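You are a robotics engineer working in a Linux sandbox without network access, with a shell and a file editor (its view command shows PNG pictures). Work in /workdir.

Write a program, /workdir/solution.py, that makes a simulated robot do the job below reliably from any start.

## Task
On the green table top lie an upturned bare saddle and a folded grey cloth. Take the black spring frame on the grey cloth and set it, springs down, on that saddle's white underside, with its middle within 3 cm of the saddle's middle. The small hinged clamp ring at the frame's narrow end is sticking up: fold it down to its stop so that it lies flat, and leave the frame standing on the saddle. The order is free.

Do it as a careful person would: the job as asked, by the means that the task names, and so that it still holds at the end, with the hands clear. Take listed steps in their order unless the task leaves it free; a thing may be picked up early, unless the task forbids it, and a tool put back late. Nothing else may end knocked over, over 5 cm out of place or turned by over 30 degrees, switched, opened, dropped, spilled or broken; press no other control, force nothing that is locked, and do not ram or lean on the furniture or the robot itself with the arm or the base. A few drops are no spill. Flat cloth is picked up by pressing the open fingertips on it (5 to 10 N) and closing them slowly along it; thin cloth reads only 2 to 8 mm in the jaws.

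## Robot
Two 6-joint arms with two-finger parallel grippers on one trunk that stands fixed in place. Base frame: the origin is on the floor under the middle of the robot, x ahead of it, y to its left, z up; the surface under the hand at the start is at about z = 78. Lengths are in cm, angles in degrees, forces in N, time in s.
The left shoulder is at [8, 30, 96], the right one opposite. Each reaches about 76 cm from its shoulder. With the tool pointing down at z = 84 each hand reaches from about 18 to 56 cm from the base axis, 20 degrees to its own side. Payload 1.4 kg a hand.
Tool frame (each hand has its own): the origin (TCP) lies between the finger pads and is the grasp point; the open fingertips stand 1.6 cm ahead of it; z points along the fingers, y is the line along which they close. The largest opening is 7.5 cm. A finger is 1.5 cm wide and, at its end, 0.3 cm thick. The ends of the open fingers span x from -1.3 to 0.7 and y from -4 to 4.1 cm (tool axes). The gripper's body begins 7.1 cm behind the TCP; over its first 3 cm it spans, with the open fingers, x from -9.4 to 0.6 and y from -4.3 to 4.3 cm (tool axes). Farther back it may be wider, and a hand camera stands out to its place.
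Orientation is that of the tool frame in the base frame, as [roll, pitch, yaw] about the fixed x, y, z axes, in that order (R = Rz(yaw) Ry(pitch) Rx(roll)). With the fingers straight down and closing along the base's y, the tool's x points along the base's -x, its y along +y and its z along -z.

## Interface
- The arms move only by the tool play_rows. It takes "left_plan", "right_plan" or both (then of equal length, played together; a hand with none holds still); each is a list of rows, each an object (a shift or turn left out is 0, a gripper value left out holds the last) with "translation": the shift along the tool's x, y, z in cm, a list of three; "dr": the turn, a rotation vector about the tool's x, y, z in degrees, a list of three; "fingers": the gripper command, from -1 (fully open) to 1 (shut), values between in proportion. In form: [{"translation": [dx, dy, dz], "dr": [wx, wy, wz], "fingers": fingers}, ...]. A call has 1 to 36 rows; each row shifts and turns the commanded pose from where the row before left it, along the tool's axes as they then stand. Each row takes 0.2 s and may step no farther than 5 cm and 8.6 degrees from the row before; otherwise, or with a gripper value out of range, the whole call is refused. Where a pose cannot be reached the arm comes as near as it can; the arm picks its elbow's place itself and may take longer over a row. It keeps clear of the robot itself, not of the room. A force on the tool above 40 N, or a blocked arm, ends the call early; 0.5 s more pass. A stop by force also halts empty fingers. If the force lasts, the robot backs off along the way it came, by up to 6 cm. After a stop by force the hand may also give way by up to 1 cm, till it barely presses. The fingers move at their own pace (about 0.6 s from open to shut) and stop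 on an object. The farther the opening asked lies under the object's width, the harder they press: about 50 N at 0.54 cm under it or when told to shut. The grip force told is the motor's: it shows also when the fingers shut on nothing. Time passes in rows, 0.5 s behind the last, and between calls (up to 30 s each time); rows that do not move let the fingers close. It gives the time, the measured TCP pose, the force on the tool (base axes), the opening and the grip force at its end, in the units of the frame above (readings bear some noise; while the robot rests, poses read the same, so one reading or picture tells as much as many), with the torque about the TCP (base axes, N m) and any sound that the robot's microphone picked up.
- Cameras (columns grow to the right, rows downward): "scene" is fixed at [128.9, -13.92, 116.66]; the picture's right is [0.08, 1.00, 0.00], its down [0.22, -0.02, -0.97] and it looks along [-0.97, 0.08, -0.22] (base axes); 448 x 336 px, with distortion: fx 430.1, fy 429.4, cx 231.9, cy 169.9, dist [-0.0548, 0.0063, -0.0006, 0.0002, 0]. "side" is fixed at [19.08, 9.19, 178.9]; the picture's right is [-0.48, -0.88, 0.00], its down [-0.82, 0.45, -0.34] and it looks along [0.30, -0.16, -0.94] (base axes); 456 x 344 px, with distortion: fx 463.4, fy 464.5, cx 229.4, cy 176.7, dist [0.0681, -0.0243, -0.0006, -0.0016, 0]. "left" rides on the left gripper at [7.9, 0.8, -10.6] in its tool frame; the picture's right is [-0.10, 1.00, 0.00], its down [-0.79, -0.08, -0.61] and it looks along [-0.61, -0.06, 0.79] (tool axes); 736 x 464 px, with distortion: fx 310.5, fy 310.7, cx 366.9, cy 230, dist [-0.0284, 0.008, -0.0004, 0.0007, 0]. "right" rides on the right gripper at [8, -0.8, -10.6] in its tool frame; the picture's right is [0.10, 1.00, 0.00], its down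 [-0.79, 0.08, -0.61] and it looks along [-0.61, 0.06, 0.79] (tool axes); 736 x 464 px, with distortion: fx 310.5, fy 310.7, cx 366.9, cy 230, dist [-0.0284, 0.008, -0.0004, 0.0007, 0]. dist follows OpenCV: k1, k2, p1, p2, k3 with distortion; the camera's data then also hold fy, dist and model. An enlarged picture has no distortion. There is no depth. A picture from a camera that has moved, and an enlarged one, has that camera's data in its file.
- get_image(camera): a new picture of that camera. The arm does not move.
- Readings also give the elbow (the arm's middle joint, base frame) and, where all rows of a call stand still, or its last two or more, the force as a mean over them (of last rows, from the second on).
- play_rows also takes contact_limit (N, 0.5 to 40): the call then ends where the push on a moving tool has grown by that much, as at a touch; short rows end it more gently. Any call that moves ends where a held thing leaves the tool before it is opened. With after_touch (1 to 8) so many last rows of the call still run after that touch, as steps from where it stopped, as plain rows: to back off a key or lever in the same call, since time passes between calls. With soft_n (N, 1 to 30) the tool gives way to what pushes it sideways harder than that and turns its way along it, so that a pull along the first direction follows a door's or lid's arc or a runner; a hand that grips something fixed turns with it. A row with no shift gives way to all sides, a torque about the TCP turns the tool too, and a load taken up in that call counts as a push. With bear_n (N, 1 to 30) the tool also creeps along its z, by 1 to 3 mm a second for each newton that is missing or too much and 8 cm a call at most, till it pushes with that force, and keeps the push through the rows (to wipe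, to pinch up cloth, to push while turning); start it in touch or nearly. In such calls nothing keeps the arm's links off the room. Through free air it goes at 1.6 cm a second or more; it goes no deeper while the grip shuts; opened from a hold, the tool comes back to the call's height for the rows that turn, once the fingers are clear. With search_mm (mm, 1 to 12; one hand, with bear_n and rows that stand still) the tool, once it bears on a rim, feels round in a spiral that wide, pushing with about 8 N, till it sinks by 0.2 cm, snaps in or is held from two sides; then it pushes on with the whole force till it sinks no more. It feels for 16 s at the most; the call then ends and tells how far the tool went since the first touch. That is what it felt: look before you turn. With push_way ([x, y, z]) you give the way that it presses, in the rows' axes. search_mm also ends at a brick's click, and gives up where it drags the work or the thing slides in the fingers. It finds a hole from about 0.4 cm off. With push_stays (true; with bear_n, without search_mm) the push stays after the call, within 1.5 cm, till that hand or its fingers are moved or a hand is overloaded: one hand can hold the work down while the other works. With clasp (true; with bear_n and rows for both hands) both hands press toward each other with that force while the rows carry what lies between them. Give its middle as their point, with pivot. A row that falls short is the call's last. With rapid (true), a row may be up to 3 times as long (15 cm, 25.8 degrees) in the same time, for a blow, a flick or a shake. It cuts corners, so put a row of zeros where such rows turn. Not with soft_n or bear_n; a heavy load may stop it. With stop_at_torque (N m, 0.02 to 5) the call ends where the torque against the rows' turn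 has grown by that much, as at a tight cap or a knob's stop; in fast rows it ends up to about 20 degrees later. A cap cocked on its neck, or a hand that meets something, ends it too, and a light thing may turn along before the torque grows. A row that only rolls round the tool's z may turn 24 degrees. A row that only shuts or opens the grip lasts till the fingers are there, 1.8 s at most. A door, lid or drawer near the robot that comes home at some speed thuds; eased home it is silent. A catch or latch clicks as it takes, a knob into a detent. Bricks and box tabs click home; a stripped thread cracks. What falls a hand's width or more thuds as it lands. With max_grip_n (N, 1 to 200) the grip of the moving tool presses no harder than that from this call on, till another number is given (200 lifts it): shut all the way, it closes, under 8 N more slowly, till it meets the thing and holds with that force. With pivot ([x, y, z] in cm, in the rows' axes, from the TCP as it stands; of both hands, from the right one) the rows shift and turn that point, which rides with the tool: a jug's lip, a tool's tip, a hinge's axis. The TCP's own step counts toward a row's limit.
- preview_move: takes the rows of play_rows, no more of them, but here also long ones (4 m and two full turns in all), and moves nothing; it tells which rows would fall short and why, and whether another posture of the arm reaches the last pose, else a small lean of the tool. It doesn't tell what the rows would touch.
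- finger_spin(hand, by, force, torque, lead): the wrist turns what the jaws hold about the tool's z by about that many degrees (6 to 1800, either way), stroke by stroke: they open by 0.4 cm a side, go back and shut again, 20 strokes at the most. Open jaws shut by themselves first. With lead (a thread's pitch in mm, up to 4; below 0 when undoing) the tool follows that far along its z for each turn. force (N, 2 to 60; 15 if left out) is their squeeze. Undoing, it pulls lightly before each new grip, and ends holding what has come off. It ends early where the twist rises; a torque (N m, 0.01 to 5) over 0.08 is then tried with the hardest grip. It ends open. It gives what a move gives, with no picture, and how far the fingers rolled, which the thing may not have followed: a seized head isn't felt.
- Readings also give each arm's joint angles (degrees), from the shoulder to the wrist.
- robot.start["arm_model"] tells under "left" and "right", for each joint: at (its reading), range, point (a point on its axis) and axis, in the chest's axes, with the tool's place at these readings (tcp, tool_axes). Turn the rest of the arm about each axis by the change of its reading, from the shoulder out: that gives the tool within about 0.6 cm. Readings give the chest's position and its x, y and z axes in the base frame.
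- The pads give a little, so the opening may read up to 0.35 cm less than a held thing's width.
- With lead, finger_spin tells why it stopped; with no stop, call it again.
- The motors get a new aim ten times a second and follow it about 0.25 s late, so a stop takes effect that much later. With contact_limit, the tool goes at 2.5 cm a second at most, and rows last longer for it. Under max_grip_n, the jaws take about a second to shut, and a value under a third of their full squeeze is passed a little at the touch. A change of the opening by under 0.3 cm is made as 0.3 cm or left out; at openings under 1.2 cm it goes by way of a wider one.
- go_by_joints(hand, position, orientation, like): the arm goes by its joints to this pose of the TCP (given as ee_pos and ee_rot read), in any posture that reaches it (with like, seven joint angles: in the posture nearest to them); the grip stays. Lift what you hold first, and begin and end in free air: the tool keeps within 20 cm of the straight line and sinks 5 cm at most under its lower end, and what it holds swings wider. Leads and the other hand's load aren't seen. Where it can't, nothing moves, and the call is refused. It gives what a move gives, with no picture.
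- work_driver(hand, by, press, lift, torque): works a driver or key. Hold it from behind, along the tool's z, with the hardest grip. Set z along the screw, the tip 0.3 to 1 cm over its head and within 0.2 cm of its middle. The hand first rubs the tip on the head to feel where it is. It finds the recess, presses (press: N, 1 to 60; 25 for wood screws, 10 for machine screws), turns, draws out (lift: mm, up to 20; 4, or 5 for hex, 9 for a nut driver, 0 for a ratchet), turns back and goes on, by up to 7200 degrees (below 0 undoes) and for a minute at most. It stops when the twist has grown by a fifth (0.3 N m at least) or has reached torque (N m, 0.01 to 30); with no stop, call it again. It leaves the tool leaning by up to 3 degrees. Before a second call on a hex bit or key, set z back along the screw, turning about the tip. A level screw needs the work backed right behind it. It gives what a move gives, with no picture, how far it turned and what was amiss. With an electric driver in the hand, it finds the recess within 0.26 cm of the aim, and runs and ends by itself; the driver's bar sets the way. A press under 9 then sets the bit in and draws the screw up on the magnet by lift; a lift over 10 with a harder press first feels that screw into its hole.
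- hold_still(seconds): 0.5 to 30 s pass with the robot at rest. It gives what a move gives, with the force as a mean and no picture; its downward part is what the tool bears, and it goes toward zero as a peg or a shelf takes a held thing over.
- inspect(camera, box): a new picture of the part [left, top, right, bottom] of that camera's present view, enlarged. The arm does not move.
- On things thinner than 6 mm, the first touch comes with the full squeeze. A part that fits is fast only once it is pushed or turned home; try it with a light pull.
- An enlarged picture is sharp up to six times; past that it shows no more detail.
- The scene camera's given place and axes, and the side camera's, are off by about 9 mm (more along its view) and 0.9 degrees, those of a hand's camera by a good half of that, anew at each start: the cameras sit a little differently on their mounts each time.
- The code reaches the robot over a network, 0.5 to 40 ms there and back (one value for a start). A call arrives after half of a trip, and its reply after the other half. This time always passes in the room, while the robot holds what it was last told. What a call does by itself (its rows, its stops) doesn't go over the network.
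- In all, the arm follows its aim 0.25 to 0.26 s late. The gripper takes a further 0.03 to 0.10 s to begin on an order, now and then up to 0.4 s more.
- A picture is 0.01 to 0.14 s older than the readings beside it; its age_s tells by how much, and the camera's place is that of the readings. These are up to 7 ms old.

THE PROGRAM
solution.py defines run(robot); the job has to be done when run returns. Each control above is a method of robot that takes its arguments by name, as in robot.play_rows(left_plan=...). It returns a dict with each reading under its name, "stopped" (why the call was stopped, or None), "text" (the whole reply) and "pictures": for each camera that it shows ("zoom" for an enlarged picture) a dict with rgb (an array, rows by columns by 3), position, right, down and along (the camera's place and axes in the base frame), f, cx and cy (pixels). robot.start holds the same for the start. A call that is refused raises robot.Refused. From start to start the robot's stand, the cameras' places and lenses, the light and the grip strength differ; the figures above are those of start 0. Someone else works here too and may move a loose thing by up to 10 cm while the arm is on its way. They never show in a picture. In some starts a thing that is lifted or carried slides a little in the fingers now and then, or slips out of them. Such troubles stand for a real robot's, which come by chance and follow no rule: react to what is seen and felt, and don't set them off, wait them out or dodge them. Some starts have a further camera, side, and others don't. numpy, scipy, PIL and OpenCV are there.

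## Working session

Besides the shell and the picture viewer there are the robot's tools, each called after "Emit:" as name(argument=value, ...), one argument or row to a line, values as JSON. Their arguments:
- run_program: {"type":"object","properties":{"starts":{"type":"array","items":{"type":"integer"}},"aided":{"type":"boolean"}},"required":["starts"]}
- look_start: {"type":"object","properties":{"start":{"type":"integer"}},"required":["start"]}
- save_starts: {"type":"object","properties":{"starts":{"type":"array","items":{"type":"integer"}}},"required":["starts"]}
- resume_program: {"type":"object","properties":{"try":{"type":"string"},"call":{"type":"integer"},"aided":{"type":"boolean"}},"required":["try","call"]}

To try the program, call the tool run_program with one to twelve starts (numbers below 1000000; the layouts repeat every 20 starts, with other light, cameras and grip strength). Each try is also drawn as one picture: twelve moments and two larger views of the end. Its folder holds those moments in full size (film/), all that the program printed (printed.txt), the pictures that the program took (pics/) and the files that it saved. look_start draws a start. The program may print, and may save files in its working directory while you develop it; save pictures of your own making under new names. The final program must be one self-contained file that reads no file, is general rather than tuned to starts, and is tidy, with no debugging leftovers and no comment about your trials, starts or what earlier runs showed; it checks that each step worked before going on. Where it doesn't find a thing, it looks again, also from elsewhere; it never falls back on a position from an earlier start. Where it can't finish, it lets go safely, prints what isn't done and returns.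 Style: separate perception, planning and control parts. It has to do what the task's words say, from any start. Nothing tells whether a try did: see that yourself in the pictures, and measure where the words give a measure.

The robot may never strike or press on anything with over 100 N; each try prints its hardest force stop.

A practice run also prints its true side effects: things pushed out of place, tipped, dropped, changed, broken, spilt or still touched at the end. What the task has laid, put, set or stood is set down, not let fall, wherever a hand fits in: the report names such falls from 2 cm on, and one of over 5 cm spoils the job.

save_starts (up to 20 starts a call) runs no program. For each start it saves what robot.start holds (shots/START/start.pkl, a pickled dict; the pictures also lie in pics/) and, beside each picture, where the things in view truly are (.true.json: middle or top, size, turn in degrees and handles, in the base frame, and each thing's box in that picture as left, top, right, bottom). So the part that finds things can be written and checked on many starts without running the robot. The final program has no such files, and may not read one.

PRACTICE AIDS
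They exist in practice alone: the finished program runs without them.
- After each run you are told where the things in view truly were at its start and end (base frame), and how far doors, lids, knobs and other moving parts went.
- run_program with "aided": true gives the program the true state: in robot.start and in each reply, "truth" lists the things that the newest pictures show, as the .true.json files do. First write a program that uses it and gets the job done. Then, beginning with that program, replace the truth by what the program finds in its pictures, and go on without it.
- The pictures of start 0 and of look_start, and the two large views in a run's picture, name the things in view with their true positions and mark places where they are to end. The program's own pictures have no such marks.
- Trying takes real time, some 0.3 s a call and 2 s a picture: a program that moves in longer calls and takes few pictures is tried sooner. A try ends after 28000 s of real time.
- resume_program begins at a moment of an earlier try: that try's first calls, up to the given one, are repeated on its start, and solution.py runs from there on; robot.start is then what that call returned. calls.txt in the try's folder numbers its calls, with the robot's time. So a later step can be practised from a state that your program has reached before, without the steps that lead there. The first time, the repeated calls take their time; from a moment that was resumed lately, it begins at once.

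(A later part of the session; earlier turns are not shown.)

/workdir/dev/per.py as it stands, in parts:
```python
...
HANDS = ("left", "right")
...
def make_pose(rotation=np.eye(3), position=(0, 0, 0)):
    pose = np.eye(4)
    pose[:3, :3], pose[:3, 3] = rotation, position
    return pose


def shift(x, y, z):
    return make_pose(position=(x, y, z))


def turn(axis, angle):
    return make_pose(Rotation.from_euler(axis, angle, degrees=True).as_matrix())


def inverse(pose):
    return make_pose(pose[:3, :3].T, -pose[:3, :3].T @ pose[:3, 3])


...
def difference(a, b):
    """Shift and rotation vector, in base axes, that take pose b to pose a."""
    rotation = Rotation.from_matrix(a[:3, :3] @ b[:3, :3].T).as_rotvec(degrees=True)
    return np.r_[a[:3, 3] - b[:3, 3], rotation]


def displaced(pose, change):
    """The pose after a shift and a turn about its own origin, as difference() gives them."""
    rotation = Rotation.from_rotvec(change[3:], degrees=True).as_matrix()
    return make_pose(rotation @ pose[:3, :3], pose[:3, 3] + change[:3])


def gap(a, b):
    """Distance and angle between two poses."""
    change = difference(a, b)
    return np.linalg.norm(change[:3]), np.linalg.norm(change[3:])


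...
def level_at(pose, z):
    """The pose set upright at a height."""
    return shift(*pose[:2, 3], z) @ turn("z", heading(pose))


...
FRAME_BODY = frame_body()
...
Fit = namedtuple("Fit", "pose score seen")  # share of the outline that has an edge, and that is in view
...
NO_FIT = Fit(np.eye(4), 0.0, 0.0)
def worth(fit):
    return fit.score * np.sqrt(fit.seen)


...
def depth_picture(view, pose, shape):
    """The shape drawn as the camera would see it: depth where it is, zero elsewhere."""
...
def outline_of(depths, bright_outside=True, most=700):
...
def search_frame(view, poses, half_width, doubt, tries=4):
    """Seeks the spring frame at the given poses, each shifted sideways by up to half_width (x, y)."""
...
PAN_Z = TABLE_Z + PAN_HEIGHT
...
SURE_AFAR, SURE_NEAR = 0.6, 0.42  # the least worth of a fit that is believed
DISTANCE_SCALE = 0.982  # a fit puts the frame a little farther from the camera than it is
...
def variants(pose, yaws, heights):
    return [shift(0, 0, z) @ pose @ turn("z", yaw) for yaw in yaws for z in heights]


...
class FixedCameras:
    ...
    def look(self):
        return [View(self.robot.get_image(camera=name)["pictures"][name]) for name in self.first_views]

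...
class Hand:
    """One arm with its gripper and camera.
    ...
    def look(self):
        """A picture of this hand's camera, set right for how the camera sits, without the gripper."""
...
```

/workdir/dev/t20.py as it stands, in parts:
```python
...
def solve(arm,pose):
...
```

```bash
cd /workdir; cat src/g_*.py; cat dev/t42.py; cat dev/build.sh
```

```text
# ----------------------------------------------------------------------------------------------
# Control: the job
# ----------------------------------------------------------------------------------------------

ROUNDS = 12
FLAT = 2.0  # the largest reading of the ring's angle that counts as flat
OFF_MIDDLE = 2.0  # how far from the saddle's middle the frame may be measured


class Job:
    """Works in rounds: each looks how things stand and does what is still missing."""

    def __init__(self, robot):
        self.robot = robot
        self.hands = [Hand(robot, name) for name in HANDS]
        self.cameras = FixedCameras(robot)
        self.frame = self.saddle = None
        self.cloth = None  # the frame's pose before it was first lifted
        self.busy_hand = None  # the hand that is at the frame
        self.allowance = np.zeros(2)  # by which the frame is aimed off its seat, in the saddle's axes
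        self.ring_flat = self.frame_set_down = self.frame_seated = False

    def other(self, hand):
        return self.hands[1 - self.hands.index(hand)]

    def park(self, *hands):
        for hand in hands:
            hand.travel(parking_place(hand))

    # Looking

    def all_views(self):
        """Pictures of the table: first from the fixed cameras, then from one hand after the other."""
        yield self.cameras.look()
        for hand in self.hands:
            self.park(self.other(hand))
            for y in (15, -10):
                post = table_viewpoint(hand, hand.side * y)
                if post is not None:
                    hand.travel(post)
                    yield [hand.look()]
        self.park(*self.hands)

    def locate(self, finder, name):
        for views in self.all_views():
            best = max(map(finder, views), key=worth, default=NO_FIT)
            if worth(best) >= SURE_AFAR:
                return best.pose
        raise Setback(f"the {name} wasn't found")

    def survey(self):
        stances = ON_CLOTH if self.cloth is None else AFTER_A_FALL
        self.saddle = level_at(self.locate(saddle_anywhere, "saddle"), PAN_Z)
        self.frame = self.locate(lambda view: frame_anywhere(view, stances), "spring frame")

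    def examine(self, hand):
        """Finds the frame with a hand's own camera, and tells the ring's angle."""
        self.park(self.other(hand))
        for offsets in ((0, 20, -20, 40, -40), (25, -25, 45, -45)):
            post = frame_viewpoint(hand, self.frame, offsets)
            if post is None:
                continue
            hand.travel(post)
            view = hand.look()
            fit = frame_around(view, self.frame, 6)
            if worth(fit) < SURE_NEAR:
                fit = frame_around(view, self.frame, 14, range(-40, 41, 8))
            if worth(fit) >= SURE_NEAR:
                self.frame = fit.pose
                return ring_angle_in(view, fit.pose)
        raise Setback("the spring frame isn't where it was seen")

    def watch_saddle(self, hand):
        """A hand's picture of the saddle, as a list; empty where the other hand is in its way."""
        post = saddle_viewpoint(hand, self.saddle, self.other(hand).pose)
        if post is not None:
            with suppress(Setback):
                hand.travel(post)
                return [hand.look()]
        self.park(hand)
        return []

    def compare(self, guesses, hand_views=()):
        """Finds the saddle anew and gives the frame's pose relative to it, or None."""
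        middle, reach = (self.saddle[:3, 3] + guesses[0][:3, 3]) / 2, 26 + gap(self.saddle, guesses[0])[0] / 2
        saddle, relative = frame_and_saddle([*self.cameras.look_at(middle, reach), *hand_views], guesses, self.saddle)
        if saddle is not None:
            self.saddle = saddle
        elif hand_views:
            raise Setback("the saddle isn't where it was seen")
        return relative

    def find_hold(self, hand, held, hand_views=()):
        """The frame's pose in the tool's axes as the other cameras now see it, since it may slide."""
        relative = self.compare([hand.pose @ turn("y", swing) @ held for swing in (0, 18, -18)], hand_views)
        return held if relative is None else inverse(hand.pose) @ self.saddle @ relative

    def check_seat(self):
        """Whether the frame stands in the saddle's middle; a part of any miss is allowed for from now on."""
        watcher = max(self.hands, key=lambda hand: hand.side * self.saddle[1, 3])
        self.park(self.other(watcher))
        relative = self.compare([self.frame], self.watch_saddle(watcher))
        if relative is None:
            raise Setback("the spring frame wasn't seen on the saddle")
        self.allowance = np.clip(self.allowance - 0.55 * relative[:2, 3], -1.4, 1.4)
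        return np.hypot(*relative[:2, 3]) < OFF_MIDDLE and lean(relative) < 7 and abs(relative[2, 3]) < 2

    # Acting

    def approach(self, hand, pose):
        """Goes to a pose in the frame's axes and looks from there, till the frame is where it is expected."""
        self.busy_hand = hand
        for _ in range(3):
            hand.command([self.frame @ pose], 2.5, 6)
            hand.settle(self.frame @ pose, 0.6)
            view = hand.look()
            fit = refind_frame(view, self.frame)
            if fit.score < SURE_NEAR:
                raise Setback("the spring frame isn't where it was seen")
            moved, self.frame = gap(fit.pose, self.frame)[0], fit.pose
            if moved < 1.5:
                break
        return view

    def leave_frame(self):
        """Takes the hand off the frame; one that holds it lets go only once it stands."""
        hand = self.busy_hand
        if hand is not None:
            if hand.holds_frame:
                hand.lower()
            self.busy_hand = None
            hand.back_off()

    def fold_ring(self, hand, plan, angle):
        """Pushes and presses the ring till a look from close by shows it flat."""
        hand.grip(SHUT)
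        for tries in range(6):
            was_steep = angle > plan.STEEP
            angle = ring_angle_in(self.approach(hand, plan.ready(angle)), self.frame).angle
            if angle <= FLAT:
                self.leave_frame()
                return
            if angle > plan.STEEP:
                hand.command([self.frame @ plan.ready(angle)], 2, 5)
                hand.settle(self.frame @ plan.ready(angle))
                hand.follow([self.frame @ pose for pose in plan.push(angle, tries)], 0.6)
                hand.command([self.frame @ plan.behind(35, 4.5)], 1)
                angle = 30
            elif not was_steep:
                hand.settle(self.frame @ plan.ready(angle))
                hand.command([self.frame @ pose for pose in plan.press(angle)], 0.5)
                hand.command([displaced(hand.aim, -(0.7 + 0.1 * tries) * sag(hand, hand.pose))], 0.6)
                hand.command([shift(0, 0, 3.5) @ hand.pose], 1)
                angle = 0
        raise Setback("the ring hasn't gone down to its stop")

    def see_to_ring(self):
        """Looks at the ring, and folds it unless it plainly lies flat."""
        folding = plan_fold(self.hands, self.frame)
        if folding is None:
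            raise Setback("the ring is out of reach")
        ring = self.examine(folding[0])
        if ring.angle > FLAT or ring.lead < 0.8:
            self.fold_ring(*folding, ring.angle if ring.lead >= 0.8 and ring.angle < 25 else 80)
        self.ring_flat = True

    def take_hold(self, hand, grasp):
        """Shuts the fingers on the cheeks. Their opening tells if they are short, on the rails, or on the nuts."""
        for _ in range(3):
            hand.follow([self.frame @ grasp], 1)
            hand.settle(self.frame @ grasp)
            hand.grip(SHUT)
            shortfall = CHEEK_SPAN - hand.opening
            if abs(shortfall) < 0.35:
                return
            hand.grip(OPEN)
            if shortfall > 1.3:
                break
            self.frame = self.frame @ shift(0.7 * np.sign(shortfall), 0, 0)
        raise Setback("the fingers missed the clamp's cheeks")

    def pick_up(self, hand, grasp):
        """Takes the frame and lifts it; gives its pose in the tool's axes."""
        self.examine(hand)
        self.approach(hand, APPROACH[0] @ grasp)
        hand.follow([self.frame @ APPROACH[1] @ grasp], 2)
        self.take_hold(hand, grasp)
        self.frame = standing(self.frame)
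        if self.cloth is None:
            self.cloth = self.frame
        self.ring_flat = self.frame_set_down = False
        held = inverse(hand.pose) @ self.frame
        path = [pose @ inverse(held) for pose in (self.frame, *lift_path(self.frame))]
        hand.command([displaced(pose, sag(hand, pose)) for pose in path], 1.8, 3.5)
        return held

    def bring_over(self, hand, held, place):
        """Takes the held frame, level and clear of the saddle's rim, as nearly over a place as it goes."""
        if lowest_point(hand.pose @ held) < PAN_Z + 2:
            with suppress(Setback):
                hand.follow([level_at(hand.pose @ held, HOVER_Z) @ inverse(held)], 0.8, 2)
            hand.check_hold()
        hover = level_at(place, HOVER_Z) @ inverse(held)
        distance = gap(hover, hand.pose)[0]
        with suppress(Setback):
            hand.follow([hover], np.clip(distance / 8, 0.3, 2.5), np.clip(distance, 1, 5))
            hand.settle(hover, 0.7)
        hand.check_hold()

    def line_up(self, hand, held, seat):
        """Brings the frame over its seat on the saddle; gives its pose in the tool's axes."""
        held = self.find_hold(hand, held)
        for tries in range(5):
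            self.bring_over(hand, held, self.saddle @ seat)
            held = self.find_hold(hand, held, self.watch_saddle(self.other(hand)))
            miss = difference(self.saddle @ seat, hand.pose @ held)
            if np.linalg.norm(miss[:2]) < 1.2 + 0.2 * tries and np.linalg.norm(miss[3:]) < 6 + tries:
                return held
        raise Setback("the spring frame couldn't be brought over the saddle")

    def set_down(self, hand, held, place):
        """Lowers the frame onto a place and lets go; an arm that stops on the way sinks the rest by itself."""
        tool = place @ inverse(held)
        with suppress(Setback):
            hand.follow([shift(0, 0, 1.5) @ tool], 0.7, 2)
            hand.follow([tool], 0.5, 2)
        hand.check_hold()
        self.leave_frame()
        self.frame = place

    def carry_to_saddle(self, plan):
        """Stands the frame on the saddle, or puts it back if it can't be lined up there."""
        hand, seat = plan.hand, shift(*self.allowance, 0) @ inverse(self.saddle) @ plan.place
        held = self.pick_up(hand, plan.grasp)
        try:
            held = self.line_up(hand, held, seat)
        except Setback:
            if hand.holds_frame:
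                place = self.cloth if is_tipped(self.frame) else self.frame
                self.park(self.other(hand))
                self.bring_over(hand, held, place)
                self.set_down(hand, held, place)
            raise
        self.set_down(hand, held, self.saddle @ seat)
        self.frame_set_down = True

    def bring_into_reach(self):
        """Stands the frame on the cloth in such a way that one hand can take it on to the saddle."""
        cloth = level_at(self.frame if self.cloth is None else self.cloth, CLOTH_Z)
        plan = plan_relay(self.hands, self.frame, self.saddle, cloth)
        if plan is None:
            raise Setback("the spring frame or the saddle is out of reach")
        held = self.pick_up(plan.hand, plan.grasp)
        self.bring_over(plan.hand, held, plan.place)
        self.set_down(plan.hand, held, plan.place)

    def advance(self):
        """One round."""
        self.ring_flat = self.frame_seated = False
        self.leave_frame()
        if self.frame is None:
            self.survey()
        if not is_tipped(self.frame):
            self.see_to_ring()
            self.frame_seated = self.frame_set_down and self.check_seat()
        if not self.frame_seated:
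            plan = plan_carry(self.hands, self.frame, self.saddle)
            if plan is None:
                self.bring_into_reach()
            else:
                self.carry_to_saddle(plan)

    def withdraw(self):
        """Gets both hands clear of the work, the idle one first, as far as they will go."""
        for hand in sorted(self.hands, key=lambda hand: hand is self.busy_hand):
            with suppress(Setback, self.robot.Refused):
                if hand is self.busy_hand:
                    self.leave_frame()
                self.park(hand)

    def work(self):
        for _ in range(ROUNDS):
            try:
                self.advance()
            except (Setback, self.robot.Refused) as setback:
                print(f"Looking again: {setback}")
                self.frame = None
                self.withdraw()
            if self.ring_flat and self.frame_seated:
                break
        self.withdraw()


def run(robot):
    job = Job(robot)
    job.work()
    if not job.ring_flat:
        print("Not done: the clamp ring wasn't seen to lie flat.")
    if not job.frame_seated:
        print("Not done: the spring frame wasn't seen to stand in the middle of the saddle.")
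import sys,pickle,glob; sys.path.insert(0,'dev')
from per import *
class R: pass
def things(r):
    th=r['truth']; th=th['things'] if isinstance(th,dict) else th
    return {t['name']:t for t in th if t['centre'][0]<78 and abs(t['centre'][1])<45}
out=[]
for d in sorted(glob.glob('runs/02[2-5]_*')+glob.glob('runs/02[78]_*')+glob.glob('runs/03[678]_*')):
    try: L=pickle.load(open(d+'/log.pkl','rb'))
    except Exception: continue
    if 'truth' not in L[0][2]: continue
    rb=R(); rb.start=L[0][2]; hands={n:Hand(rb,n) for n in HANDS}
    for i,(n,kw,r) in enumerate(L):
        if n=='inspect' and kw['camera']=='scene':
            views={'scene':View(r['pictures']['zoom'])}; rr=[r]
            if L[i+1][0]=='inspect': views['side']=View(L[i+1][2]['pictures']['zoom']); rr.append(L[i+1][2])
            if L[i-1][0]=='get_image' and L[i-1][1]['camera'] in HANDS:
                c=L[i-1][1]['camera']; rb.get_image=lambda camera:L[i-1][2]; views['hand']=hands[c].look(); rr.append(L[i-1][2])
            th={}
            for x in rr[::-1]: th.update(things(x))
            if 'spring frame' not in th or 'bicycle saddle' not in th or th['spring frame']['tilt']>8: continue
            f,s=th['spring frame'],th['bicycle saddle']
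            F=shift(*f['centre'])@turn('z',f['yaw']+90)@shift(0,0,-4.3); S=shift(*s['centre'][:2],85.8)@turn('z',s['yaw']+90)
            rec=dict(d=d,i=i,F=F,S=S,v={})
            for k,v in views.items():
                sf=saddle_around(v,S); ff=frame_around(v,F,7)
                rec['v'][k]=(v.pose[:3,3],tuple(ff),tuple(sf))
            out.append(rec)
pickle.dump(out,open('dev/fus2.pkl','wb')); print(len(out))
cd /workdir; cat src/[a-g]_*.py > dev/per.py
if [ "$1" = final ]; then cp dev/per.py solution.py; else cat dev/per.py dev/wrap.py > solution.py; fi
python3 -m pyflakes dev/per.py 2>/dev/null; python3 -c "import ast;ast.parse(open('solution.py').read())"
```

```bash
cd /workdir; sh dev/build.sh; cp dev/final_029.py solution.py; cat > dev/t43.py <<'EOF'
import sys,pickle; sys.path.insert(0,'dev')
from per import *
import per
R=pickle.load(open('dev/fus2.pkl','rb'))
def rel_new(sightings,saddle,mode):
    to_saddle, estimates = saddle[:3, :3].T, []
    for camera, seen_frame, seen_saddle in sightings:
        sight = seen_frame.pose[:3, 3] - camera
        offset = camera + DISTANCE_SCALE * sight - seen_saddle.pose[:3, 3]
        pose = make_pose(seen_saddle.pose[:3, :3].T @ seen_frame.pose[:3, :3], to_saddle @ offset)
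        estimates.append((worth(seen_frame) * worth(seen_saddle), pose, to_saddle @ sight))
    _,best,bs = max(estimates, key=lambda estimate: estimate[0])
    total, pull = np.zeros((6, 6)), np.zeros(6)
    for weight, pose, sight in estimates:
        g=gap(pose,best)
        if mode=='old': ok=g[0]<6 and g[1]<14
        elif mode=='wide': ok=g[0]<10 and g[1]<14
        elif mode=='wide20': ok=g[0]<10 and g[1]<20
        elif mode=='skew':
            n=np.cross(sight,bs); ok=g[0]<10 and g[1]<14 and abs(n@(pose[:3,3]-best[:3,3]))<=2*np.linalg.norm(n)+1e-9
        if ok:
            firmness = np.eye(6)
            firmness[:3, :3] -= 0.97 * np.outer(sight, sight) / (sight @ sight)
            total += weight * firmness
            pull += weight * firmness @ difference(pose, best)
    return displaced(best, np.linalg.solve(total, pull))
for cams in (('scene','side','hand'),('scene','hand'),('scene','side')):
  for mode in ('old','wide','wide20','skew'):
    E=[]
    for r in R:
        if not all(c in r['v'] for c in cams if c!='side'): continue
        s=[];sad=[]
        for c in cams:
            if c in r['v']:
                cam,ff,sf=r['v'][c]; ff=Fit(*ff); sf=Fit(*sf)
                if worth(sf)>=SURE_NEAR:
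                    sad.append(sf)
                    if worth(ff)>=SURE_NEAR: s.append((cam,ff,sf))
        if not s: continue
        saddle=level_at(max(sad,key=worth).pose,PAN_Z)
        rel=rel_new(s,saddle,mode)
        true=inverse(r['S'])@r['F']
        d=difference(rel,true)
        E.append((np.hypot(*d[:2]),abs(d[2]),np.linalg.norm(d[3:]),r['d'],r['i'],len(s)))
    A=np.array([e[:3] for e in E])
    print(cams,mode,len(E),'xy med %.2f p90 %.2f max %.2f | z %.2f %.2f %.2f | rot %.1f %.1f %.1f'%(*[f(A[:,k]) for k in range(3) for f in (np.median,lambda x:np.percentile(x,90),np.max)],), [ (round(e[0],1),e[3][5:],e[4],e[5]) for e in sorted(E,reverse=True)[:3]])
EOF
python3 dev/t43.py
```

```text
('scene', 'side', 'hand') old 78 xy med 0.26 p90 1.40 max 6.06 | z 0.15 0.60 2.74 | rot 2.8 4.8 14.7 [(np.float64(6.1), '038_start319', 82, 2), (np.float64(5.7), '038_start319', 99, 3), (np.float64(1.7), '027_start106', 104, 1)]
('scene', 'side', 'hand') wide 78 xy med 0.26 p90 1.07 max 1.65 | z 0.15 0.51 1.25 | rot 2.8 4.8 14.7 [(np.float64(1.7), '027_start106', 104, 1), (np.float64(1.5), '027_start106', 221, 1), (np.float64(1.5), '027_start106', 142, 1)]
('scene', 'side', 'hand') wide20 78 xy med 0.26 p90 1.07 max 1.65 | z 0.15 0.51 1.25 | rot 2.8 4.8 14.7 [(np.float64(1.7), '027_start106', 104, 1), (np.float64(1.5), '027_start106', 221, 1), (np.float64(1.5), '027_start106', 142, 1)]
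('scene', 'side', 'hand') skew 78 xy med 0.26 p90 1.07 max 1.65 | z 0.15 0.51 1.25 | rot 2.8 4.8 14.7 [(np.float64(1.7), '027_start106', 104, 1), (np.float64(1.5), '027_start106', 221, 1), (np.float64(1.5), '027_start106', 142, 1)]
('scene', 'hand') old 78 xy med 0.39 p90 1.41 max 6.06 | z 0.21 0.71 2.74 | rot 3.4 5.6 14.7 [(np.float64(6.1), '038_start319', 82, 2), (np.float64(5.7), '038_start319', 99, 2), (np.float64(1.7), '027_start106', 104, 1)]
('scene', 'hand') wide 78 xy med 0.39 p90 1.38 max 1.65 | z 0.21 0.65 2.27 | rot 3.5 5.6 14.7 [(np.float64(1.7), '027_start106', 104, 1), (np.float64(1.6), '028_start126', 41, 1), (np.float64(1.5), '027_start106', 221, 1)]
('scene', 'hand') wide20 78 xy med 0.39 p90 1.38 max 1.65 | z 0.21 0.65 2.27 | rot 3.5 5.6 14.7 [(np.float64(1.7), '027_start106', 104, 1), (np.float64(1.6), '028_start126', 41, 1), (np.float64(1.5), '027_start106', 221, 1)]
('scene', 'hand') skew 78 xy med 0.39 p90 1.38 max 1.65 | z 0.21 0.65 2.27 | rot 3.5 5.6 14.7 [(np.float64(1.7), '027_start106', 104, 1), (np.float64(1.6), '028_start126', 41, 1), (np.float64(1.5), '027_start106', 221, 1)]
('scene', 'side') old 116 xy med 0.26 p90 1.72 max 6.29 | z 0.15 0.71 2.74 | rot 2.7 4.4 8.2 [(np.float64(6.3), '038_start319', 48, 2), (np.float64(5.9), '038_start319', 82, 1), (np.float64(5.7), '038_start319', 99, 2)]
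('scene', 'side') wide 116 xy med 0.25 p90 1.61 max 5.91 | z 0.15 0.64 2.63 | rot 2.8 4.4 8.2 [(np.float64(5.9), '038_start319', 82, 1), (np.float64(2.5), '036_start304', 66, 1), (np.float64(2.4), '038_start319', 75, 1)]
('scene', 'side') wide20 116 xy med 0.25 p90 1.61 max 5.91 | z 0.15 0.64 2.63 | rot 2.8 4.4 8.2 [(np.float64(5.9), '038_start319', 82, 1), (np.float64(2.5), '036_start304', 66, 1), (np.float64(2.4), '038_start319', 75, 1)]
('scene', 'side') skew 116 xy med 0.25 p90 1.61 max 5.91 | z 0.15 0.64 2.63 | rot 2.8 4.4 8.2 [(np.float64(5.9), '038_start319', 82, 1), (np.float64(2.5), '036_start304', 66, 1), (np.float64(2.4), '038_start319', 75, 1)]
```

```bash
cd /workdir; cat > dev/t44.py <<'EOF'
import sys,pickle; sys.path.insert(0,'dev')
from per import *
R=pickle.load(open('dev/fus2.pkl','rb'))
np.set_printoptions(precision=1,suppress=True,linewidth=200)
for r in R:
    if '038_start319' in r['d']:
        print(r['d'],r['i'],'F',r['F'][:3,3],'S',r['S'][:3,3])
        for c,(cam,ff,sf) in r['v'].items():
            print('   ',c,'frame',difference(ff[0],r['F']),'%.2f %.2f'%ff[1:],' saddle',difference(sf[0],r['S']),'%.2f %.2f'%sf[1:])
# along-sight error stats
for c in ('scene','side','hand'):
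    E=[]
    for r in R:
        if c in r['v']:
            cam,ff,sf=r['v'][c]; ff=Fit(*ff); sf=Fit(*sf)
            if min(worth(ff),worth(sf))>=SURE_NEAR:
                s=ff.pose[:3,3]-cam; u=s/np.linalg.norm(s)
                off=cam+DISTANCE_SCALE*s-sf.pose[:3,3]; e=off-(r['F'][:3,3]-r['S'][:3,3])
                E.append((e@u,np.linalg.norm(e-u*(e@u)),worth(ff),worth(sf)))
    E=np.array(E); print(c,len(E),'along',np.percentile(E[:,0],[0,5,50,95,100]),'across',np.percentile(E[:,1],[50,95,100]),'worth f',np.round(np.percentile(E[:,2],[5,50,95]),2).tolist(),'s',np.round(np.percentile(E[:,3],[5,50,95]),2).tolist())
EOF
python3 dev/t44.py; ls runs/038_start319 | head; ls runs/038_start319/pics | sed -n 1,60p | tr '\n' ' '
```

```text
runs/038_start319 48 F [57.8 11.9 89.3] S [ 55.9 -17.6  85.8]
    scene frame [-1.5 -1.9 -0.5 -0.5  2.  -0.7] 0.61 1.00  saddle [-3.  -6.2 -2.3 -2.2  1.6 -2.6] 0.76 1.00
    side frame [-0.5  1.4  0.7  0.4  2.2  0.1] 0.50 1.00  saddle [-0.3  1.6  1.2 -0.9  0.3  2.3] 0.85 1.00
runs/038_start319 75 F [59.2 -2.7 86.6] S [ 55.5 -17.9  85.8]
    scene frame [-0.7 -0.9  0.1  4.7  1.9  0.4] 0.46 1.00  saddle [-0.9 -1.6 -0.1 -0.8  1.2 -5.6] 0.58 1.00
    side frame [-0.2  1.6  0.5  4.8  1.5  0.7] 0.36 1.00  saddle [ 0.   1.3  0.1 -1.5 -1.   3.2] 0.76 1.00
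runs/038_start319 82 F [ 53.8 -18.3  90.4] S [ 55.5 -17.9  85.8]
    scene frame [-0.6 -1.8 -0.   0.1 -2.3  0.3] 0.76 1.00  saddle [-3.  -5.3 -2.  -2.3  1.  -2.1] 0.78 1.00
    side frame [ 0.2  1.2  0.3  0.4 -1.2  0.1] 0.38 1.00  saddle [-0.3  1.6  1.4 -0.4  0.9  0. ] 0.58 1.00
    hand frame [-0.9  0.1  0.6  1.4 -2.6  0.6] 0.59 1.00  saddle [-1.4 -0.1  0.9  1.   0.2  5.1] 0.84 1.00
runs/038_start319 87 F [ 52.5 -22.2  88.5] S [ 55.5 -17.9  85.8]
    scene frame [-1.  -2.5 -0.1 -2.5  0.3  1.4] 0.76 1.00  saddle [-1.3 -2.2 -0.4 -1.5 -0.2  2.3] 0.81 1.00
    side frame [ 0.   1.   0.3 -1.9  0.7  1. ] 0.34 1.00  saddle [-0.1  1.5  0.4 -0.6 -1.   1.7] 0.47 1.00
    hand frame [ 0.4  0.5  0.2 -0.5 -0.5  1.4] 0.56 1.00  saddle [ 0.   0.3  0.   0.9  1.6 -4.4] 0.49 1.00
runs/038_start319 99 F [ 53.1 -23.1  86.3] S [ 55.6 -17.9  85.8]
    scene frame [-1.  -2.2 -0.1 -3.   3.1  1.5] 0.71 1.00  saddle [-3.2 -5.5 -2.1 -2.4  0.5  1. ] 0.78 1.00
    side frame [-0.2  1.1  0.5 -2.1  4.   1. ] 0.70 1.00  saddle [-0.5  1.7  1.7  0.7  1.   0.4] 0.67 1.00
    hand frame [ 0.3  0.2  0.7 -2.2  3.1  0.8] 0.68 1.00  saddle [ 0.2 -0.1  1.1  1.1 -0.8  8. ] 0.72 1.00
runs/038_start319 114 F [ 53.1 -23.1  86.3] S [ 55.6 -17.9  85.8]
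    scene frame [-1.  -2.1 -0.  -3.1  3.4  1.3] 0.72 1.00  saddle [-1.2 -2.1 -0.3 -1.3  0.3  0.2] 0.80 1.00
    side frame [-0.1  1.   0.1 -2.5  4.   1. ] 0.72 1.00  saddle [-0.4  1.7  1.4  0.1  0.5  1.8] 0.69 1.00
    hand frame [ 0.2  0.5  0.2 -1.7  3.   0.9] 0.66 1.00  saddle [ 0.   0.6  0.5  0.8 -0.3  3.3] 0.68 1.00
runs/038_start319 129 F [ 53.1 -23.1  86.3] S [ 55.6 -17.9  85.8]
    scene frame [-1.  -2.2 -0.1 -3.1  3.4  1.4] 0.71 1.00  saddle [-1.2 -2.1 -0.3 -1.2  0.4 -0.1] 0.79 1.00
    side frame [-0.2  1.   0.3 -2.4  4.1  0.9] 0.69 1.00  saddle [-0.3  1.6  1.  -0.4  0.2  1.6] 0.68 1.00
    hand frame [ 0.2  0.6  0.2 -1.5  2.9  0.8] 0.64 1.00  saddle [ 0.1  0.6  0.5  1.1 -0.8  2.7] 0.67 1.00
runs/038_start319 144 F [ 53.1 -23.1  86.3] S [ 55.6 -17.9  85.8]
    scene frame [-1.  -2.2 -0.  -3.1  3.3  1.4] 0.73 1.00  saddle [-1.2 -2.1 -0.3 -1.4  0.1  1. ] 0.81 1.00
    side frame [-0.1  1.   0.2 -2.2  4.   1. ] 0.71 1.00  saddle [-0.2  1.6  0.9 -0.4  0.   1.8] 0.69 1.00
    hand frame [ 0.2  0.4  0.3 -1.7  3.   0.8] 0.66 1.00  saddle [ 0.   0.4  0.6  0.8 -0.4  3.4] 0.68 1.00
runs/038_start319 159 F [ 53.1 -23.1  86.3] S [ 55.6 -17.9  85.8]
    scene frame [-1.  -2.1 -0.  -3.1  3.4  1.3] 0.73 1.00  saddle [-1.1 -1.9 -0.3 -1.2  0.2  0.5] 0.79 1.00
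    side frame [-0.2  1.   0.3 -2.2  4.2  1. ] 0.70 1.00  saddle [-0.2  1.6  1.  -0.4  0.1  1.6] 0.70 1.00
    hand frame [ 0.1  0.5  0.2 -1.6  2.9  0.9] 0.66 1.00  saddle [-1.4 -0.1  1.3 -0.7 -1.1  2.1] 0.63 1.00
scene 98 along [-6.5 -2.1 -0.1  2.   4.2] across [0.3 0.7 1.4] worth f [0.48, 0.65, 0.78] s [0.71, 0.86, 0.94]
side 106 along [-2.6 -1.5 -0.7  0.3  0.9] across [0.2 0.5 0.8] worth f [0.46, 0.61, 0.84] s [0.57, 0.78, 0.87]
hand 78 along [-3.2 -2.3 -0.1  1.2  1.5] across [0.4 1.1 1.4] worth f [0.55, 0.63, 0.76] s [0.53, 0.71, 0.84]
calls.txt
film
film.png
log.pkl
log.txt
pics
printed.txt
solution.py
000_left.json 000_left.png 000_right.json 000_right.png 000_scene.json 000_scene.png 000_side.json 000_side.png 001_scene.json 001_scene.png 002_side.json 002_side.png 003_scene.json 003_scene.png 004_side.json 004_side.png 010_left.json 010_left.png 015_left.json 015_left.png 022_left.json 022_left.png 031_left.json 031_left.png 040_left.json 040_left.png 045_left.json 045_left.png 047_left.json 047_left.png 057_zoom.json 057_zoom.png 058_zoom.json 058_zoom.png 063_scene.json 063_scene.png 070_scene.json 070_scene.png 071_side.json 071_side.png 072_scene.json 072_scene.png 073_side.json 073_side.png 076_left.json 076_left.png 079_left.json 079_left.png 083_left.json 083_left.png 089_zoom.json 089_zoom.png 090_zoom.json 090_zoom.png 096_right.json 096_right.png 097_zoom.json 097_zoom.png 098_zoom.json 098_zoom.png 
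```

```bash
cd /workdir; cat runs/038_start319/printed.txt; ls runs/038_start319/pics/*.png | sed 's/.*\///' | tr '\n' ' '; cat dev/mont.py; cat dev/wrap.py
```

```text
Looking again: the spring frame has left the fingers
Looking again: the spring frame isn't where it was seen
Looking again: the spring frame isn't where it was seen
Looking again: the spring frame isn't where it was seen
Looking again: the spring frame isn't where it was seen
Looking again: the spring frame isn't where it was seen
Not done: the spring frame wasn't seen to stand in the middle of the saddle.
000_left.png 000_right.png 000_scene.png 000_side.png 001_scene.png 002_side.png 003_scene.png 004_side.png 010_left.png 015_left.png 022_left.png 031_left.png 040_left.png 045_left.png 047_left.png 057_zoom.png 058_zoom.png 063_scene.png 070_scene.png 071_side.png 072_scene.png 073_side.png 076_left.png 079_left.png 083_left.png 089_zoom.png 090_zoom.png 096_right.png 097_zoom.png 098_zoom.png 102_right.png 103_zoom.png 104_zoom.png 114_right.png 116_right.png 117_zoom.png 118_zoom.png 122_left.png 123_left.png 126_scene.png 127_side.png 128_scene.png 129_side.png 132_right.png 134_right.png 135_zoom.png 136_zoom.png 140_left.png 141_left.png 143_scene.png 144_side.png 145_scene.png 146_side.png 149_right.png 151_right.png 152_zoom.png 153_zoom.png 157_left.png 158_left.png 160_scene.png 161_side.png 162_scene.png 163_side.png 166_right.png 168_right.png 169_zoom.png 170_zoom.png 173_left.png 174_left.png 177_scene.png 178_side.png 179_scene.png 180_side.png 182_right.png 185_right.png 186_zoom.png 187_zoom.png 190_left.png 191_left.png import sys,cv2,numpy as np
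out=sys.argv[1]; cols=int(sys.argv[2]); W=int(sys.argv[3]); ims=[]
for f in sys.argv[4:]:
    im=cv2.imread(f); im=cv2.resize(im,(W,int(im.shape[0]*W/im.shape[1])),interpolation=cv2.INTER_AREA if W<im.shape[1] else cv2.INTER_CUBIC)
    im=(255*(im/255.)**0.75).astype(np.uint8)
    cv2.putText(im,f.split('/')[-1][:-4],(3,14),0,0.5,(0,255,255),1); ims.append(im)
H=max(i.shape[0] for i in ims)
ims=[np.pad(i,((0,H-i.shape[0]),(0,0),(0,0))) for i in ims]
while len(ims)%cols: ims.append(np.zeros_like(ims[0]))
cv2.imwrite(out,np.vstack([np.hstack(ims[r:r+cols]) for r in range(0,len(ims),cols)]))


# ---- dev wrap
import pickle as _pk, time as _tm, traceback as _tb
np.set_printoptions(precision=2,suppress=True,linewidth=200)
_out=[None]; _st={}
def _pr(*a): print(*a,file=_out[0],flush=True)
class _Log:
    def __init__(s,robot): s._r=robot; s.start=robot.start; s.Refused=robot.Refused; s.log=[('start',{},robot.start)]
    def __getattr__(s,n):
        f=getattr(s._r,n)
        def g(**kw):
            r=f(**kw); s.log.append((n,kw,r))
            if n=='play_rows':
                h='left' if 'left_plan' in kw else 'right'
                _pr(f"   #{len(s.log)-1} t={r['t']} {h[0]} {len(kw[h+'_plan'])} rows -> {r[h+'_ee_pos']} w={r[h+'_width']}",r['stopped'] or '', 'SHORT' if 'out of reach' in r['text'] else '', r.get('sound',''))
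            else:
                o=''
                if 'truth' in r:
                    th=r['truth']; th=th['things'] if isinstance(th,dict) else th
                    for t in th:
                        if t['name'] in('spring frame','seat post clamp','bicycle saddle','folded cleaning cloth') and t['centre'][0]<78 and abs(t['centre'][1])<45:
                            v=t.get('now') if 'now' in t else (t['centre'],t.get('yaw'),t.get('tilt'))
                            if _st.get(t['name'])!=v: o+=f" TRUE {t['name'][:6]} {v}"
                            _st[t['name']]=v
                _pr(f"   #{len(s.log)-1} {n} {kw.get('camera','')}{o}")
            return r
        return g
def _fmt(x):
    if isinstance(x,Fit): return f'Fit({x.score:.2f} seen {x.seen:.2f} {_fmt(x.pose)})'
    if isinstance(x,Ring): return f'Ring({x.angle} {x.lead:.1f})'
    if isinstance(x,np.ndarray) and x.shape==(4,4): return f'{x[:3,3]} hd {heading(x):.1f} lean {lean(x):.1f}'
    if isinstance(x,Hand): return x.name
    if isinstance(x,CarryPlan): return f'{x.hand.name} tilt {180-lean(x.grasp):.0f} place hd {heading(x.place):.0f}'
    if isinstance(x,tuple): return '('+', '.join(map(_fmt,x))+')'
    if isinstance(x,(FoldPlan,View)): return ''
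    return str(x)
def _spy(n):
    f=globals()[n]
    def g(*a,**k):
        t=_tm.process_time(); r=f(*a,**k); _pr(f'  {n}: {_fmt(r)} [{_tm.process_time()-t:.1f}s]'); return r
    globals()[n]=g
for _n in 'frame_anywhere frame_around saddle_anywhere saddle_around refind_frame ring_angle_in frame_and_saddle plan_carry plan_relay plan_fold camera_mount'.split(): _spy(_n)
def _spym(n):
    f=getattr(Job,n)
    def g(*a,**k):
        _pr(n.upper())
        try: return f(*a,**k)
        except Setback as e: _pr('SETBACK',n,e); raise
    setattr(Job,n,g)
for _n in [n for n,v in vars(Job).items() if callable(v) and n not in('other','__init__','all_views','work')]: _spym(_n)
_cmd=Hand.command
def _c(s,*a,**k):
    _cmd(s,*a,**k); _pr('        trail',difference(s.aim,s.pose))
Hand.command=_c
_run=run
def run(robot):
    w=_Log(robot); _out[0]=open('log.txt','w')
    try: _run(w)
    except BaseException: _pr(_tb.format_exc()); raise
    finally: _pk.dump(w.log,open('log.pkl','wb'))
```

```bash
cd /workdir; P=runs/038_start319/pics; python3 dev/mont.py dev/m319.png 2 736 $P/122_left.png $P/123_left.png $P/116_right.png $P/117_zoom.png; grep -n "frame_around\|EXAMINE\|SETBACK\|get_image\|plan_" runs/038_start319/log.txt | sed -n '/#114/,/#134/p' | cut -c1-200
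```

```text
(no output)
```

View /workdir/dev/m319.png

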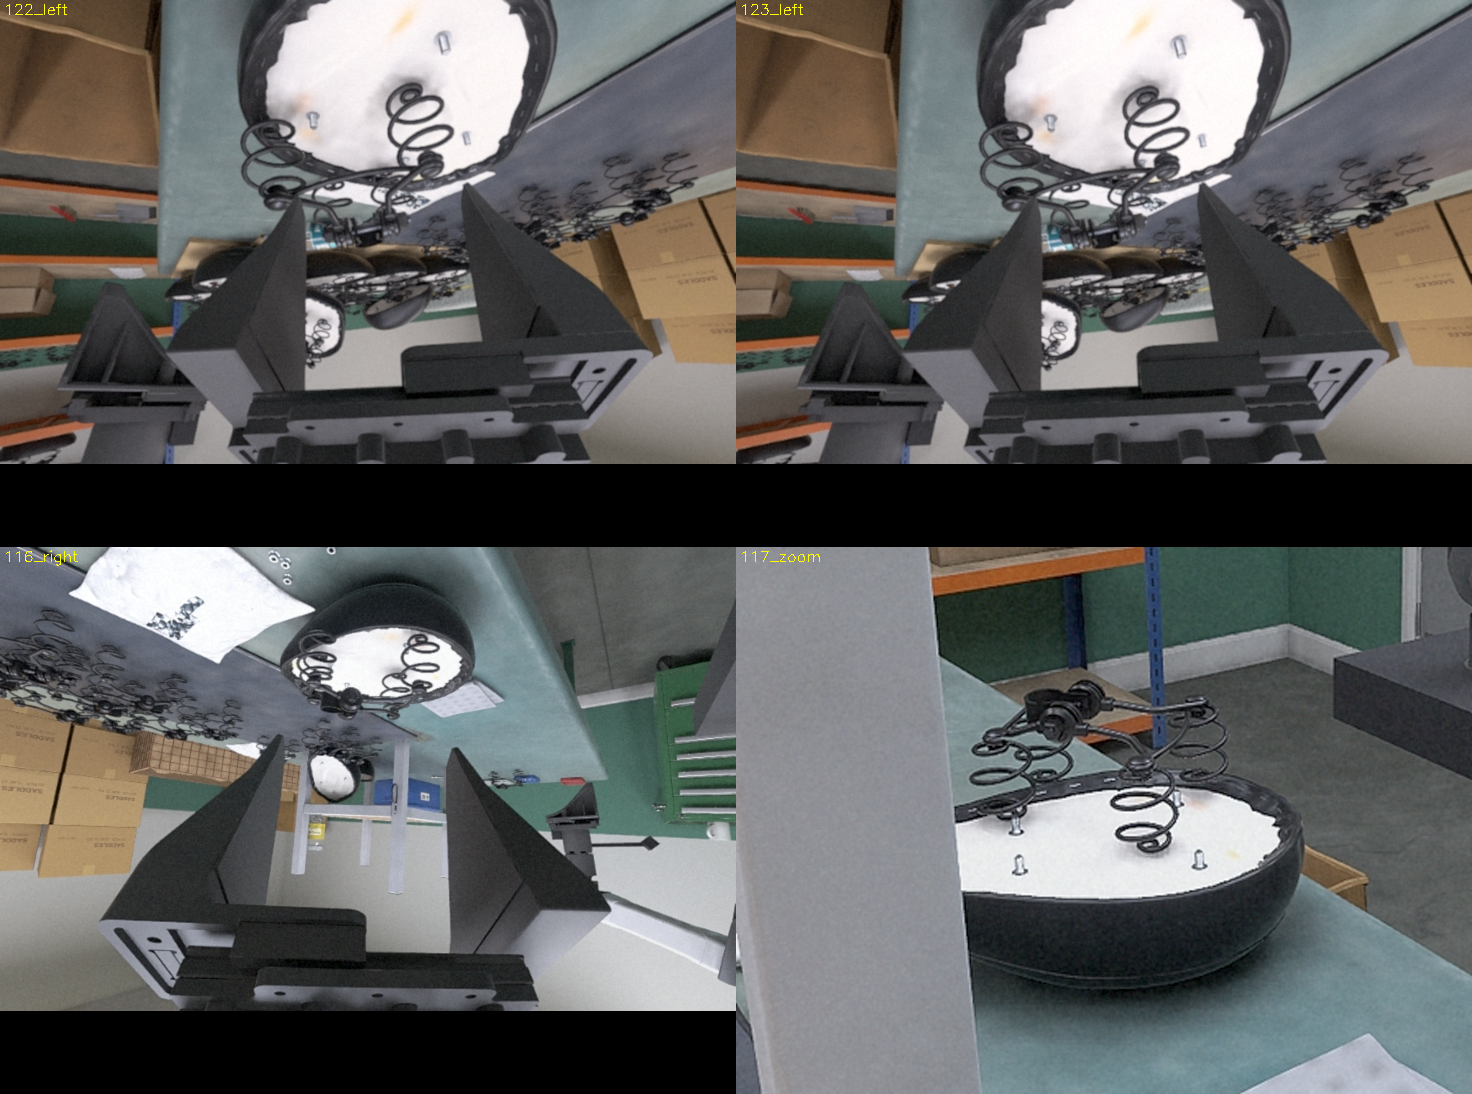

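```bash
cd /workdir; sed -n '/#114 /,/#142 /p' runs/038_start319/log.txt | grep -v trail | cut -c1-200 | head -80
```

```text
   #114 inspect scene
   #115 inspect side
  saddle_around: Fit(0.82 seen 1.00 [ 52.5  -23.15  83.83] hd -21.2 lean 2.5) [0.2s]
  frame_around: Fit(0.74 seen 1.00 [ 52.16 -25.11  86.31] hd -50.6 lean 4.5) [0.3s]
  saddle_around: Fit(0.70 seen 1.00 [ 55.18 -16.19  87.4 ] hd -21.9 lean 0.9) [0.2s]
  frame_around: Fit(0.71 seen 1.00 [ 53.01 -22.2   86.31] hd -51.0 lean 4.8) [0.3s]
  saddle_around: Fit(0.60 seen 1.00 [ 54.27 -17.91  87.09] hd -21.5 lean 1.6) [0.2s]
  frame_around: Fit(0.65 seen 1.00 [ 53.29 -22.61  86.56] hd -51.1 lean 3.5) [0.4s]
  frame_and_saddle: ([ 52.5  -23.15  85.8 ] hd -21.2 lean 0.0, [ 0.55 -0.15  3.22] hd -29.4 lean 3.0) [1.5s]
  plan_carry: left tilt 68 place hd -48 [0.2s]
CARRY_TO_SADDLE
PICK_UP
EXAMINE
PARK
   #116 t=192.1 r 8 rows -> [34.95, -38.15, 98.39] w=7.51   
   #117 t=195.9 l 16 rows -> [46.05, -14.2, 102.47] w=7.48   
   #118 get_image left
  frame_around: Fit(0.10 seen 1.00 [ 58.41 -26.37  87.51] hd -48.5 lean 9.3) [0.4s]
  frame_around: Fit(0.24 seen 1.00 [ 62.6  -32.43  85.9 ] hd -21.0 lean 11.8) [0.6s]
   #119 get_image left
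  frame_around: Fit(0.08 seen 1.00 [ 57.55 -27.87  89.21] hd -39.5 lean 5.4) [0.4s]
  frame_around: Fit(0.20 seen 0.97 [ 65.87 -32.44  88.85] hd -14.0 lean 12.8) [0.6s]
SETBACK examine the spring frame isn't where it was seen
SETBACK pick_up the spring frame isn't where it was seen
SETBACK carry_to_saddle the spring frame isn't where it was seen
SETBACK advance the spring frame isn't where it was seen
WITHDRAW
PARK
   #120 t=201.6 l 16 rows -> [35.9, 38.26, 99.09] w=7.48   
PARK
ADVANCE
LEAVE_FRAME
SURVEY
LOCATE
   #121 get_image scene
   #122 get_image side
  saddle_anywhere: Fit(0.81 seen 1.00 [ 54.69 -19.4   85.81] hd -21.8 lean 1.6) [0.5s]
  saddle_anywhere: Fit(0.79 seen 1.00 [ 55.46 -16.32  86.69] hd -21.0 lean 0.8) [0.5s]
LOCATE
   #123 get_image scene
   #124 get_image side
  frame_anywhere: Fit(0.68 seen 1.00 [ 52.17 -25.15  86.41] hd -50.7 lean 4.9) [5.8s]
  frame_anywhere: Fit(0.75 seen 1.00 [ 53.37 -22.46  85.56] hd -50.9 lean 4.2) [6.0s]
SEE_TO_RING
  plan_fold: (right, ) [0.0s]
EXAMINE
PARK
   #125 t=216.9 r 9 rows -> [46.19, -13.39, 101.23] w=7.51   
   #126 get_image right
  frame_around: Fit(0.60 seen 1.00 [ 51.88 -23.39  85.67] hd -51.3 lean 7.0) [0.6s]
  ring_angle_in: Ring(-1.5 2.7) [0.3s]
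CHECK_SEAT
PARK
WATCH_SADDLE
   #127 t=221.0 r 14 rows -> [38.82, -35.78, 109.51] w=7.51   
   #128 get_image right
COMPARE
   #129 inspect scene
   #130 inspect side
  saddle_around: Fit(0.81 seen 1.00 [ 52.6  -22.94  83.93] hd -21.3 lean 2.5) [0.2s]
  frame_around: Fit(0.73 seen 1.00 [ 52.18 -25.06  86.33] hd -50.6 lean 4.5) [0.4s]
  saddle_around: Fit(0.69 seen 1.00 [ 55.41 -16.37  86.59] hd -21.0 lean 0.3) [0.2s]
  frame_around: Fit(0.70 seen 1.00 [ 52.89 -22.03  86.67] hd -51.0 lean 4.6) [0.1s]
  saddle_around: Fit(0.71 seen 1.00 [ 55.7  -17.27  86.31] hd -21.1 lean 1.5) [0.3s]
  frame_around: Fit(0.66 seen 1.00 [ 53.3  -22.56  86.56] hd -51.4 lean 3.3) [0.5s]
  frame_and_saddle: ([ 52.6  -22.94  85.8 ] hd -21.3 lean 0.0, [-0.22 -5.86  0.86] hd -29.6 lean 3.7) [1.7s]
  plan_carry: left tilt 68 place hd -48 [0.4s]
CARRY_TO_SADDLE
PICK_UP
EXAMINE
PARK
   #131 t=225.2 r 8 rows -> [34.96, -37.85, 98.27] w=7.51   
   #132 t=229.1 l 16 rows -> [46.26, -14.04, 102.85] w=7.48   
   #133 get_image left
  frame_around: Fit(0.14 seen 1.00 [ 58.94 -27.19  88.84] hd -53.7 lean 11.7) [0.4s]
  frame_around: Fit(0.24 seen 1.00 [ 63.64 -34.08  86.42] hd -23.7 lean 12.1) [0.7s]
   #134 get_image left
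  frame_around: Fit(0.07 seen 1.00 [ 58.3  -26.97  88.41] hd -57.0 lean 8.2) [0.4s]
  frame_around: Fit(0.12 seen 0.99 [ 65.69 -31.69  88.23] hd -63.6 lean 7.0) [0.6s]
SETBACK examine the spring frame isn't where it was seen
```

```bash
cd /workdir; cat > dev/t45.py <<'EOF'
import sys,pickle; sys.path.insert(0,'dev')
from per import *
np.set_printoptions(precision=2,suppress=True,linewidth=200)
class R: pass
L=pickle.load(open('runs/038_start319/log.pkl','rb'))
rb=R(); rb.start=L[0][2]; hands={n:Hand(rb,n) for n in HANDS}
for h in hands.values(): print(h.name,h.mount.score,difference(h.mount.pose,h.given_mount))
th=L[118][2]['truth']; th=th['things'] if isinstance(th,dict) else th
f=[t for t in th if t['name']=='spring frame' and t['centre'][0]<78 and abs(t['centre'][1])<45][0]; print(f)
F=shift(*f['centre'])@turn('z',f['yaw']+90)@shift(0,0,-4.3)
rb.get_image=lambda camera:L[118][2]
hands['left'].readings=L[117][2]
print(L[117][2]['left_joint angles'], L[117][2]['left_ee_rot'])
v=hands['left'].look()
im=v.rgb.copy()
o=outline_of(depth_picture(v,F,FRAME_BODY),most=5000)
for p in o.pixels.astype(int): im[p[1],p[0]]=(255,0,0)
best=NO_FIT
for dz in (-3,0,3,6):
  for pitch in (-6,0,6):
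    for roll in (-6,0,6):
        g=shift(0,0,dz)@F@turn('y',pitch)@turn('x',roll)
        ft=search_frame(v,variants(g,(-8,0,8),(0,)),(8,8),(2,2,2,6,6,6))
        if worth(ft)>0.3: print(dz,pitch,roll,'%.2f %.2f'%ft[1:],difference(ft.pose,F))
        if worth(ft)>worth(best): best=ft
o=outline_of(depth_picture(v,best.pose,FRAME_BODY),most=5000)
for p in o.pixels.astype(int): im[p[1],p[0]]=(0,255,0)
cv2.imwrite('dev/m319.png',cv2.resize(im[:330,150:600,::-1],None,fx=2.5,fy=2.5,interpolation=cv2.INTER_CUBIC))
EOF
python3 dev/t45.py
```

```text
left 0.8653159743525355 [-0.   -0.69 -0.31 -0.01 -0.    0.01]
right 0.6085819561649264 [ 0.62  0.3  -0.94 -0.   -0.    0.  ]
{'name': 'spring frame', 'centre': [53.1, -23.1, 90.6], 'size': [15.9, 16.7, 8.8], 'yaw': -142.0, 'tilt': 5, 'foot_top_z': [85.5, 95.6]}
[47.4, 52.9, 0.0, 25.7, 56.7, 88.0, -2.5] [179.6, 44.7, 129.0]
6 -6 -6 0.56 0.99 [  0.27  -4.09   6.84 -11.75   0.5    0.93]
6 -6 0 0.57 0.99 [  0.3   -4.07   6.83 -11.59   0.4    1.43]
6 0 -6 0.57 0.99 [  0.31  -4.07   6.85 -11.42   0.13   1.39]
6 6 -6 0.32 0.99 [ 0.19 -4.11  5.85 -4.68  2.93 -0.05]
```

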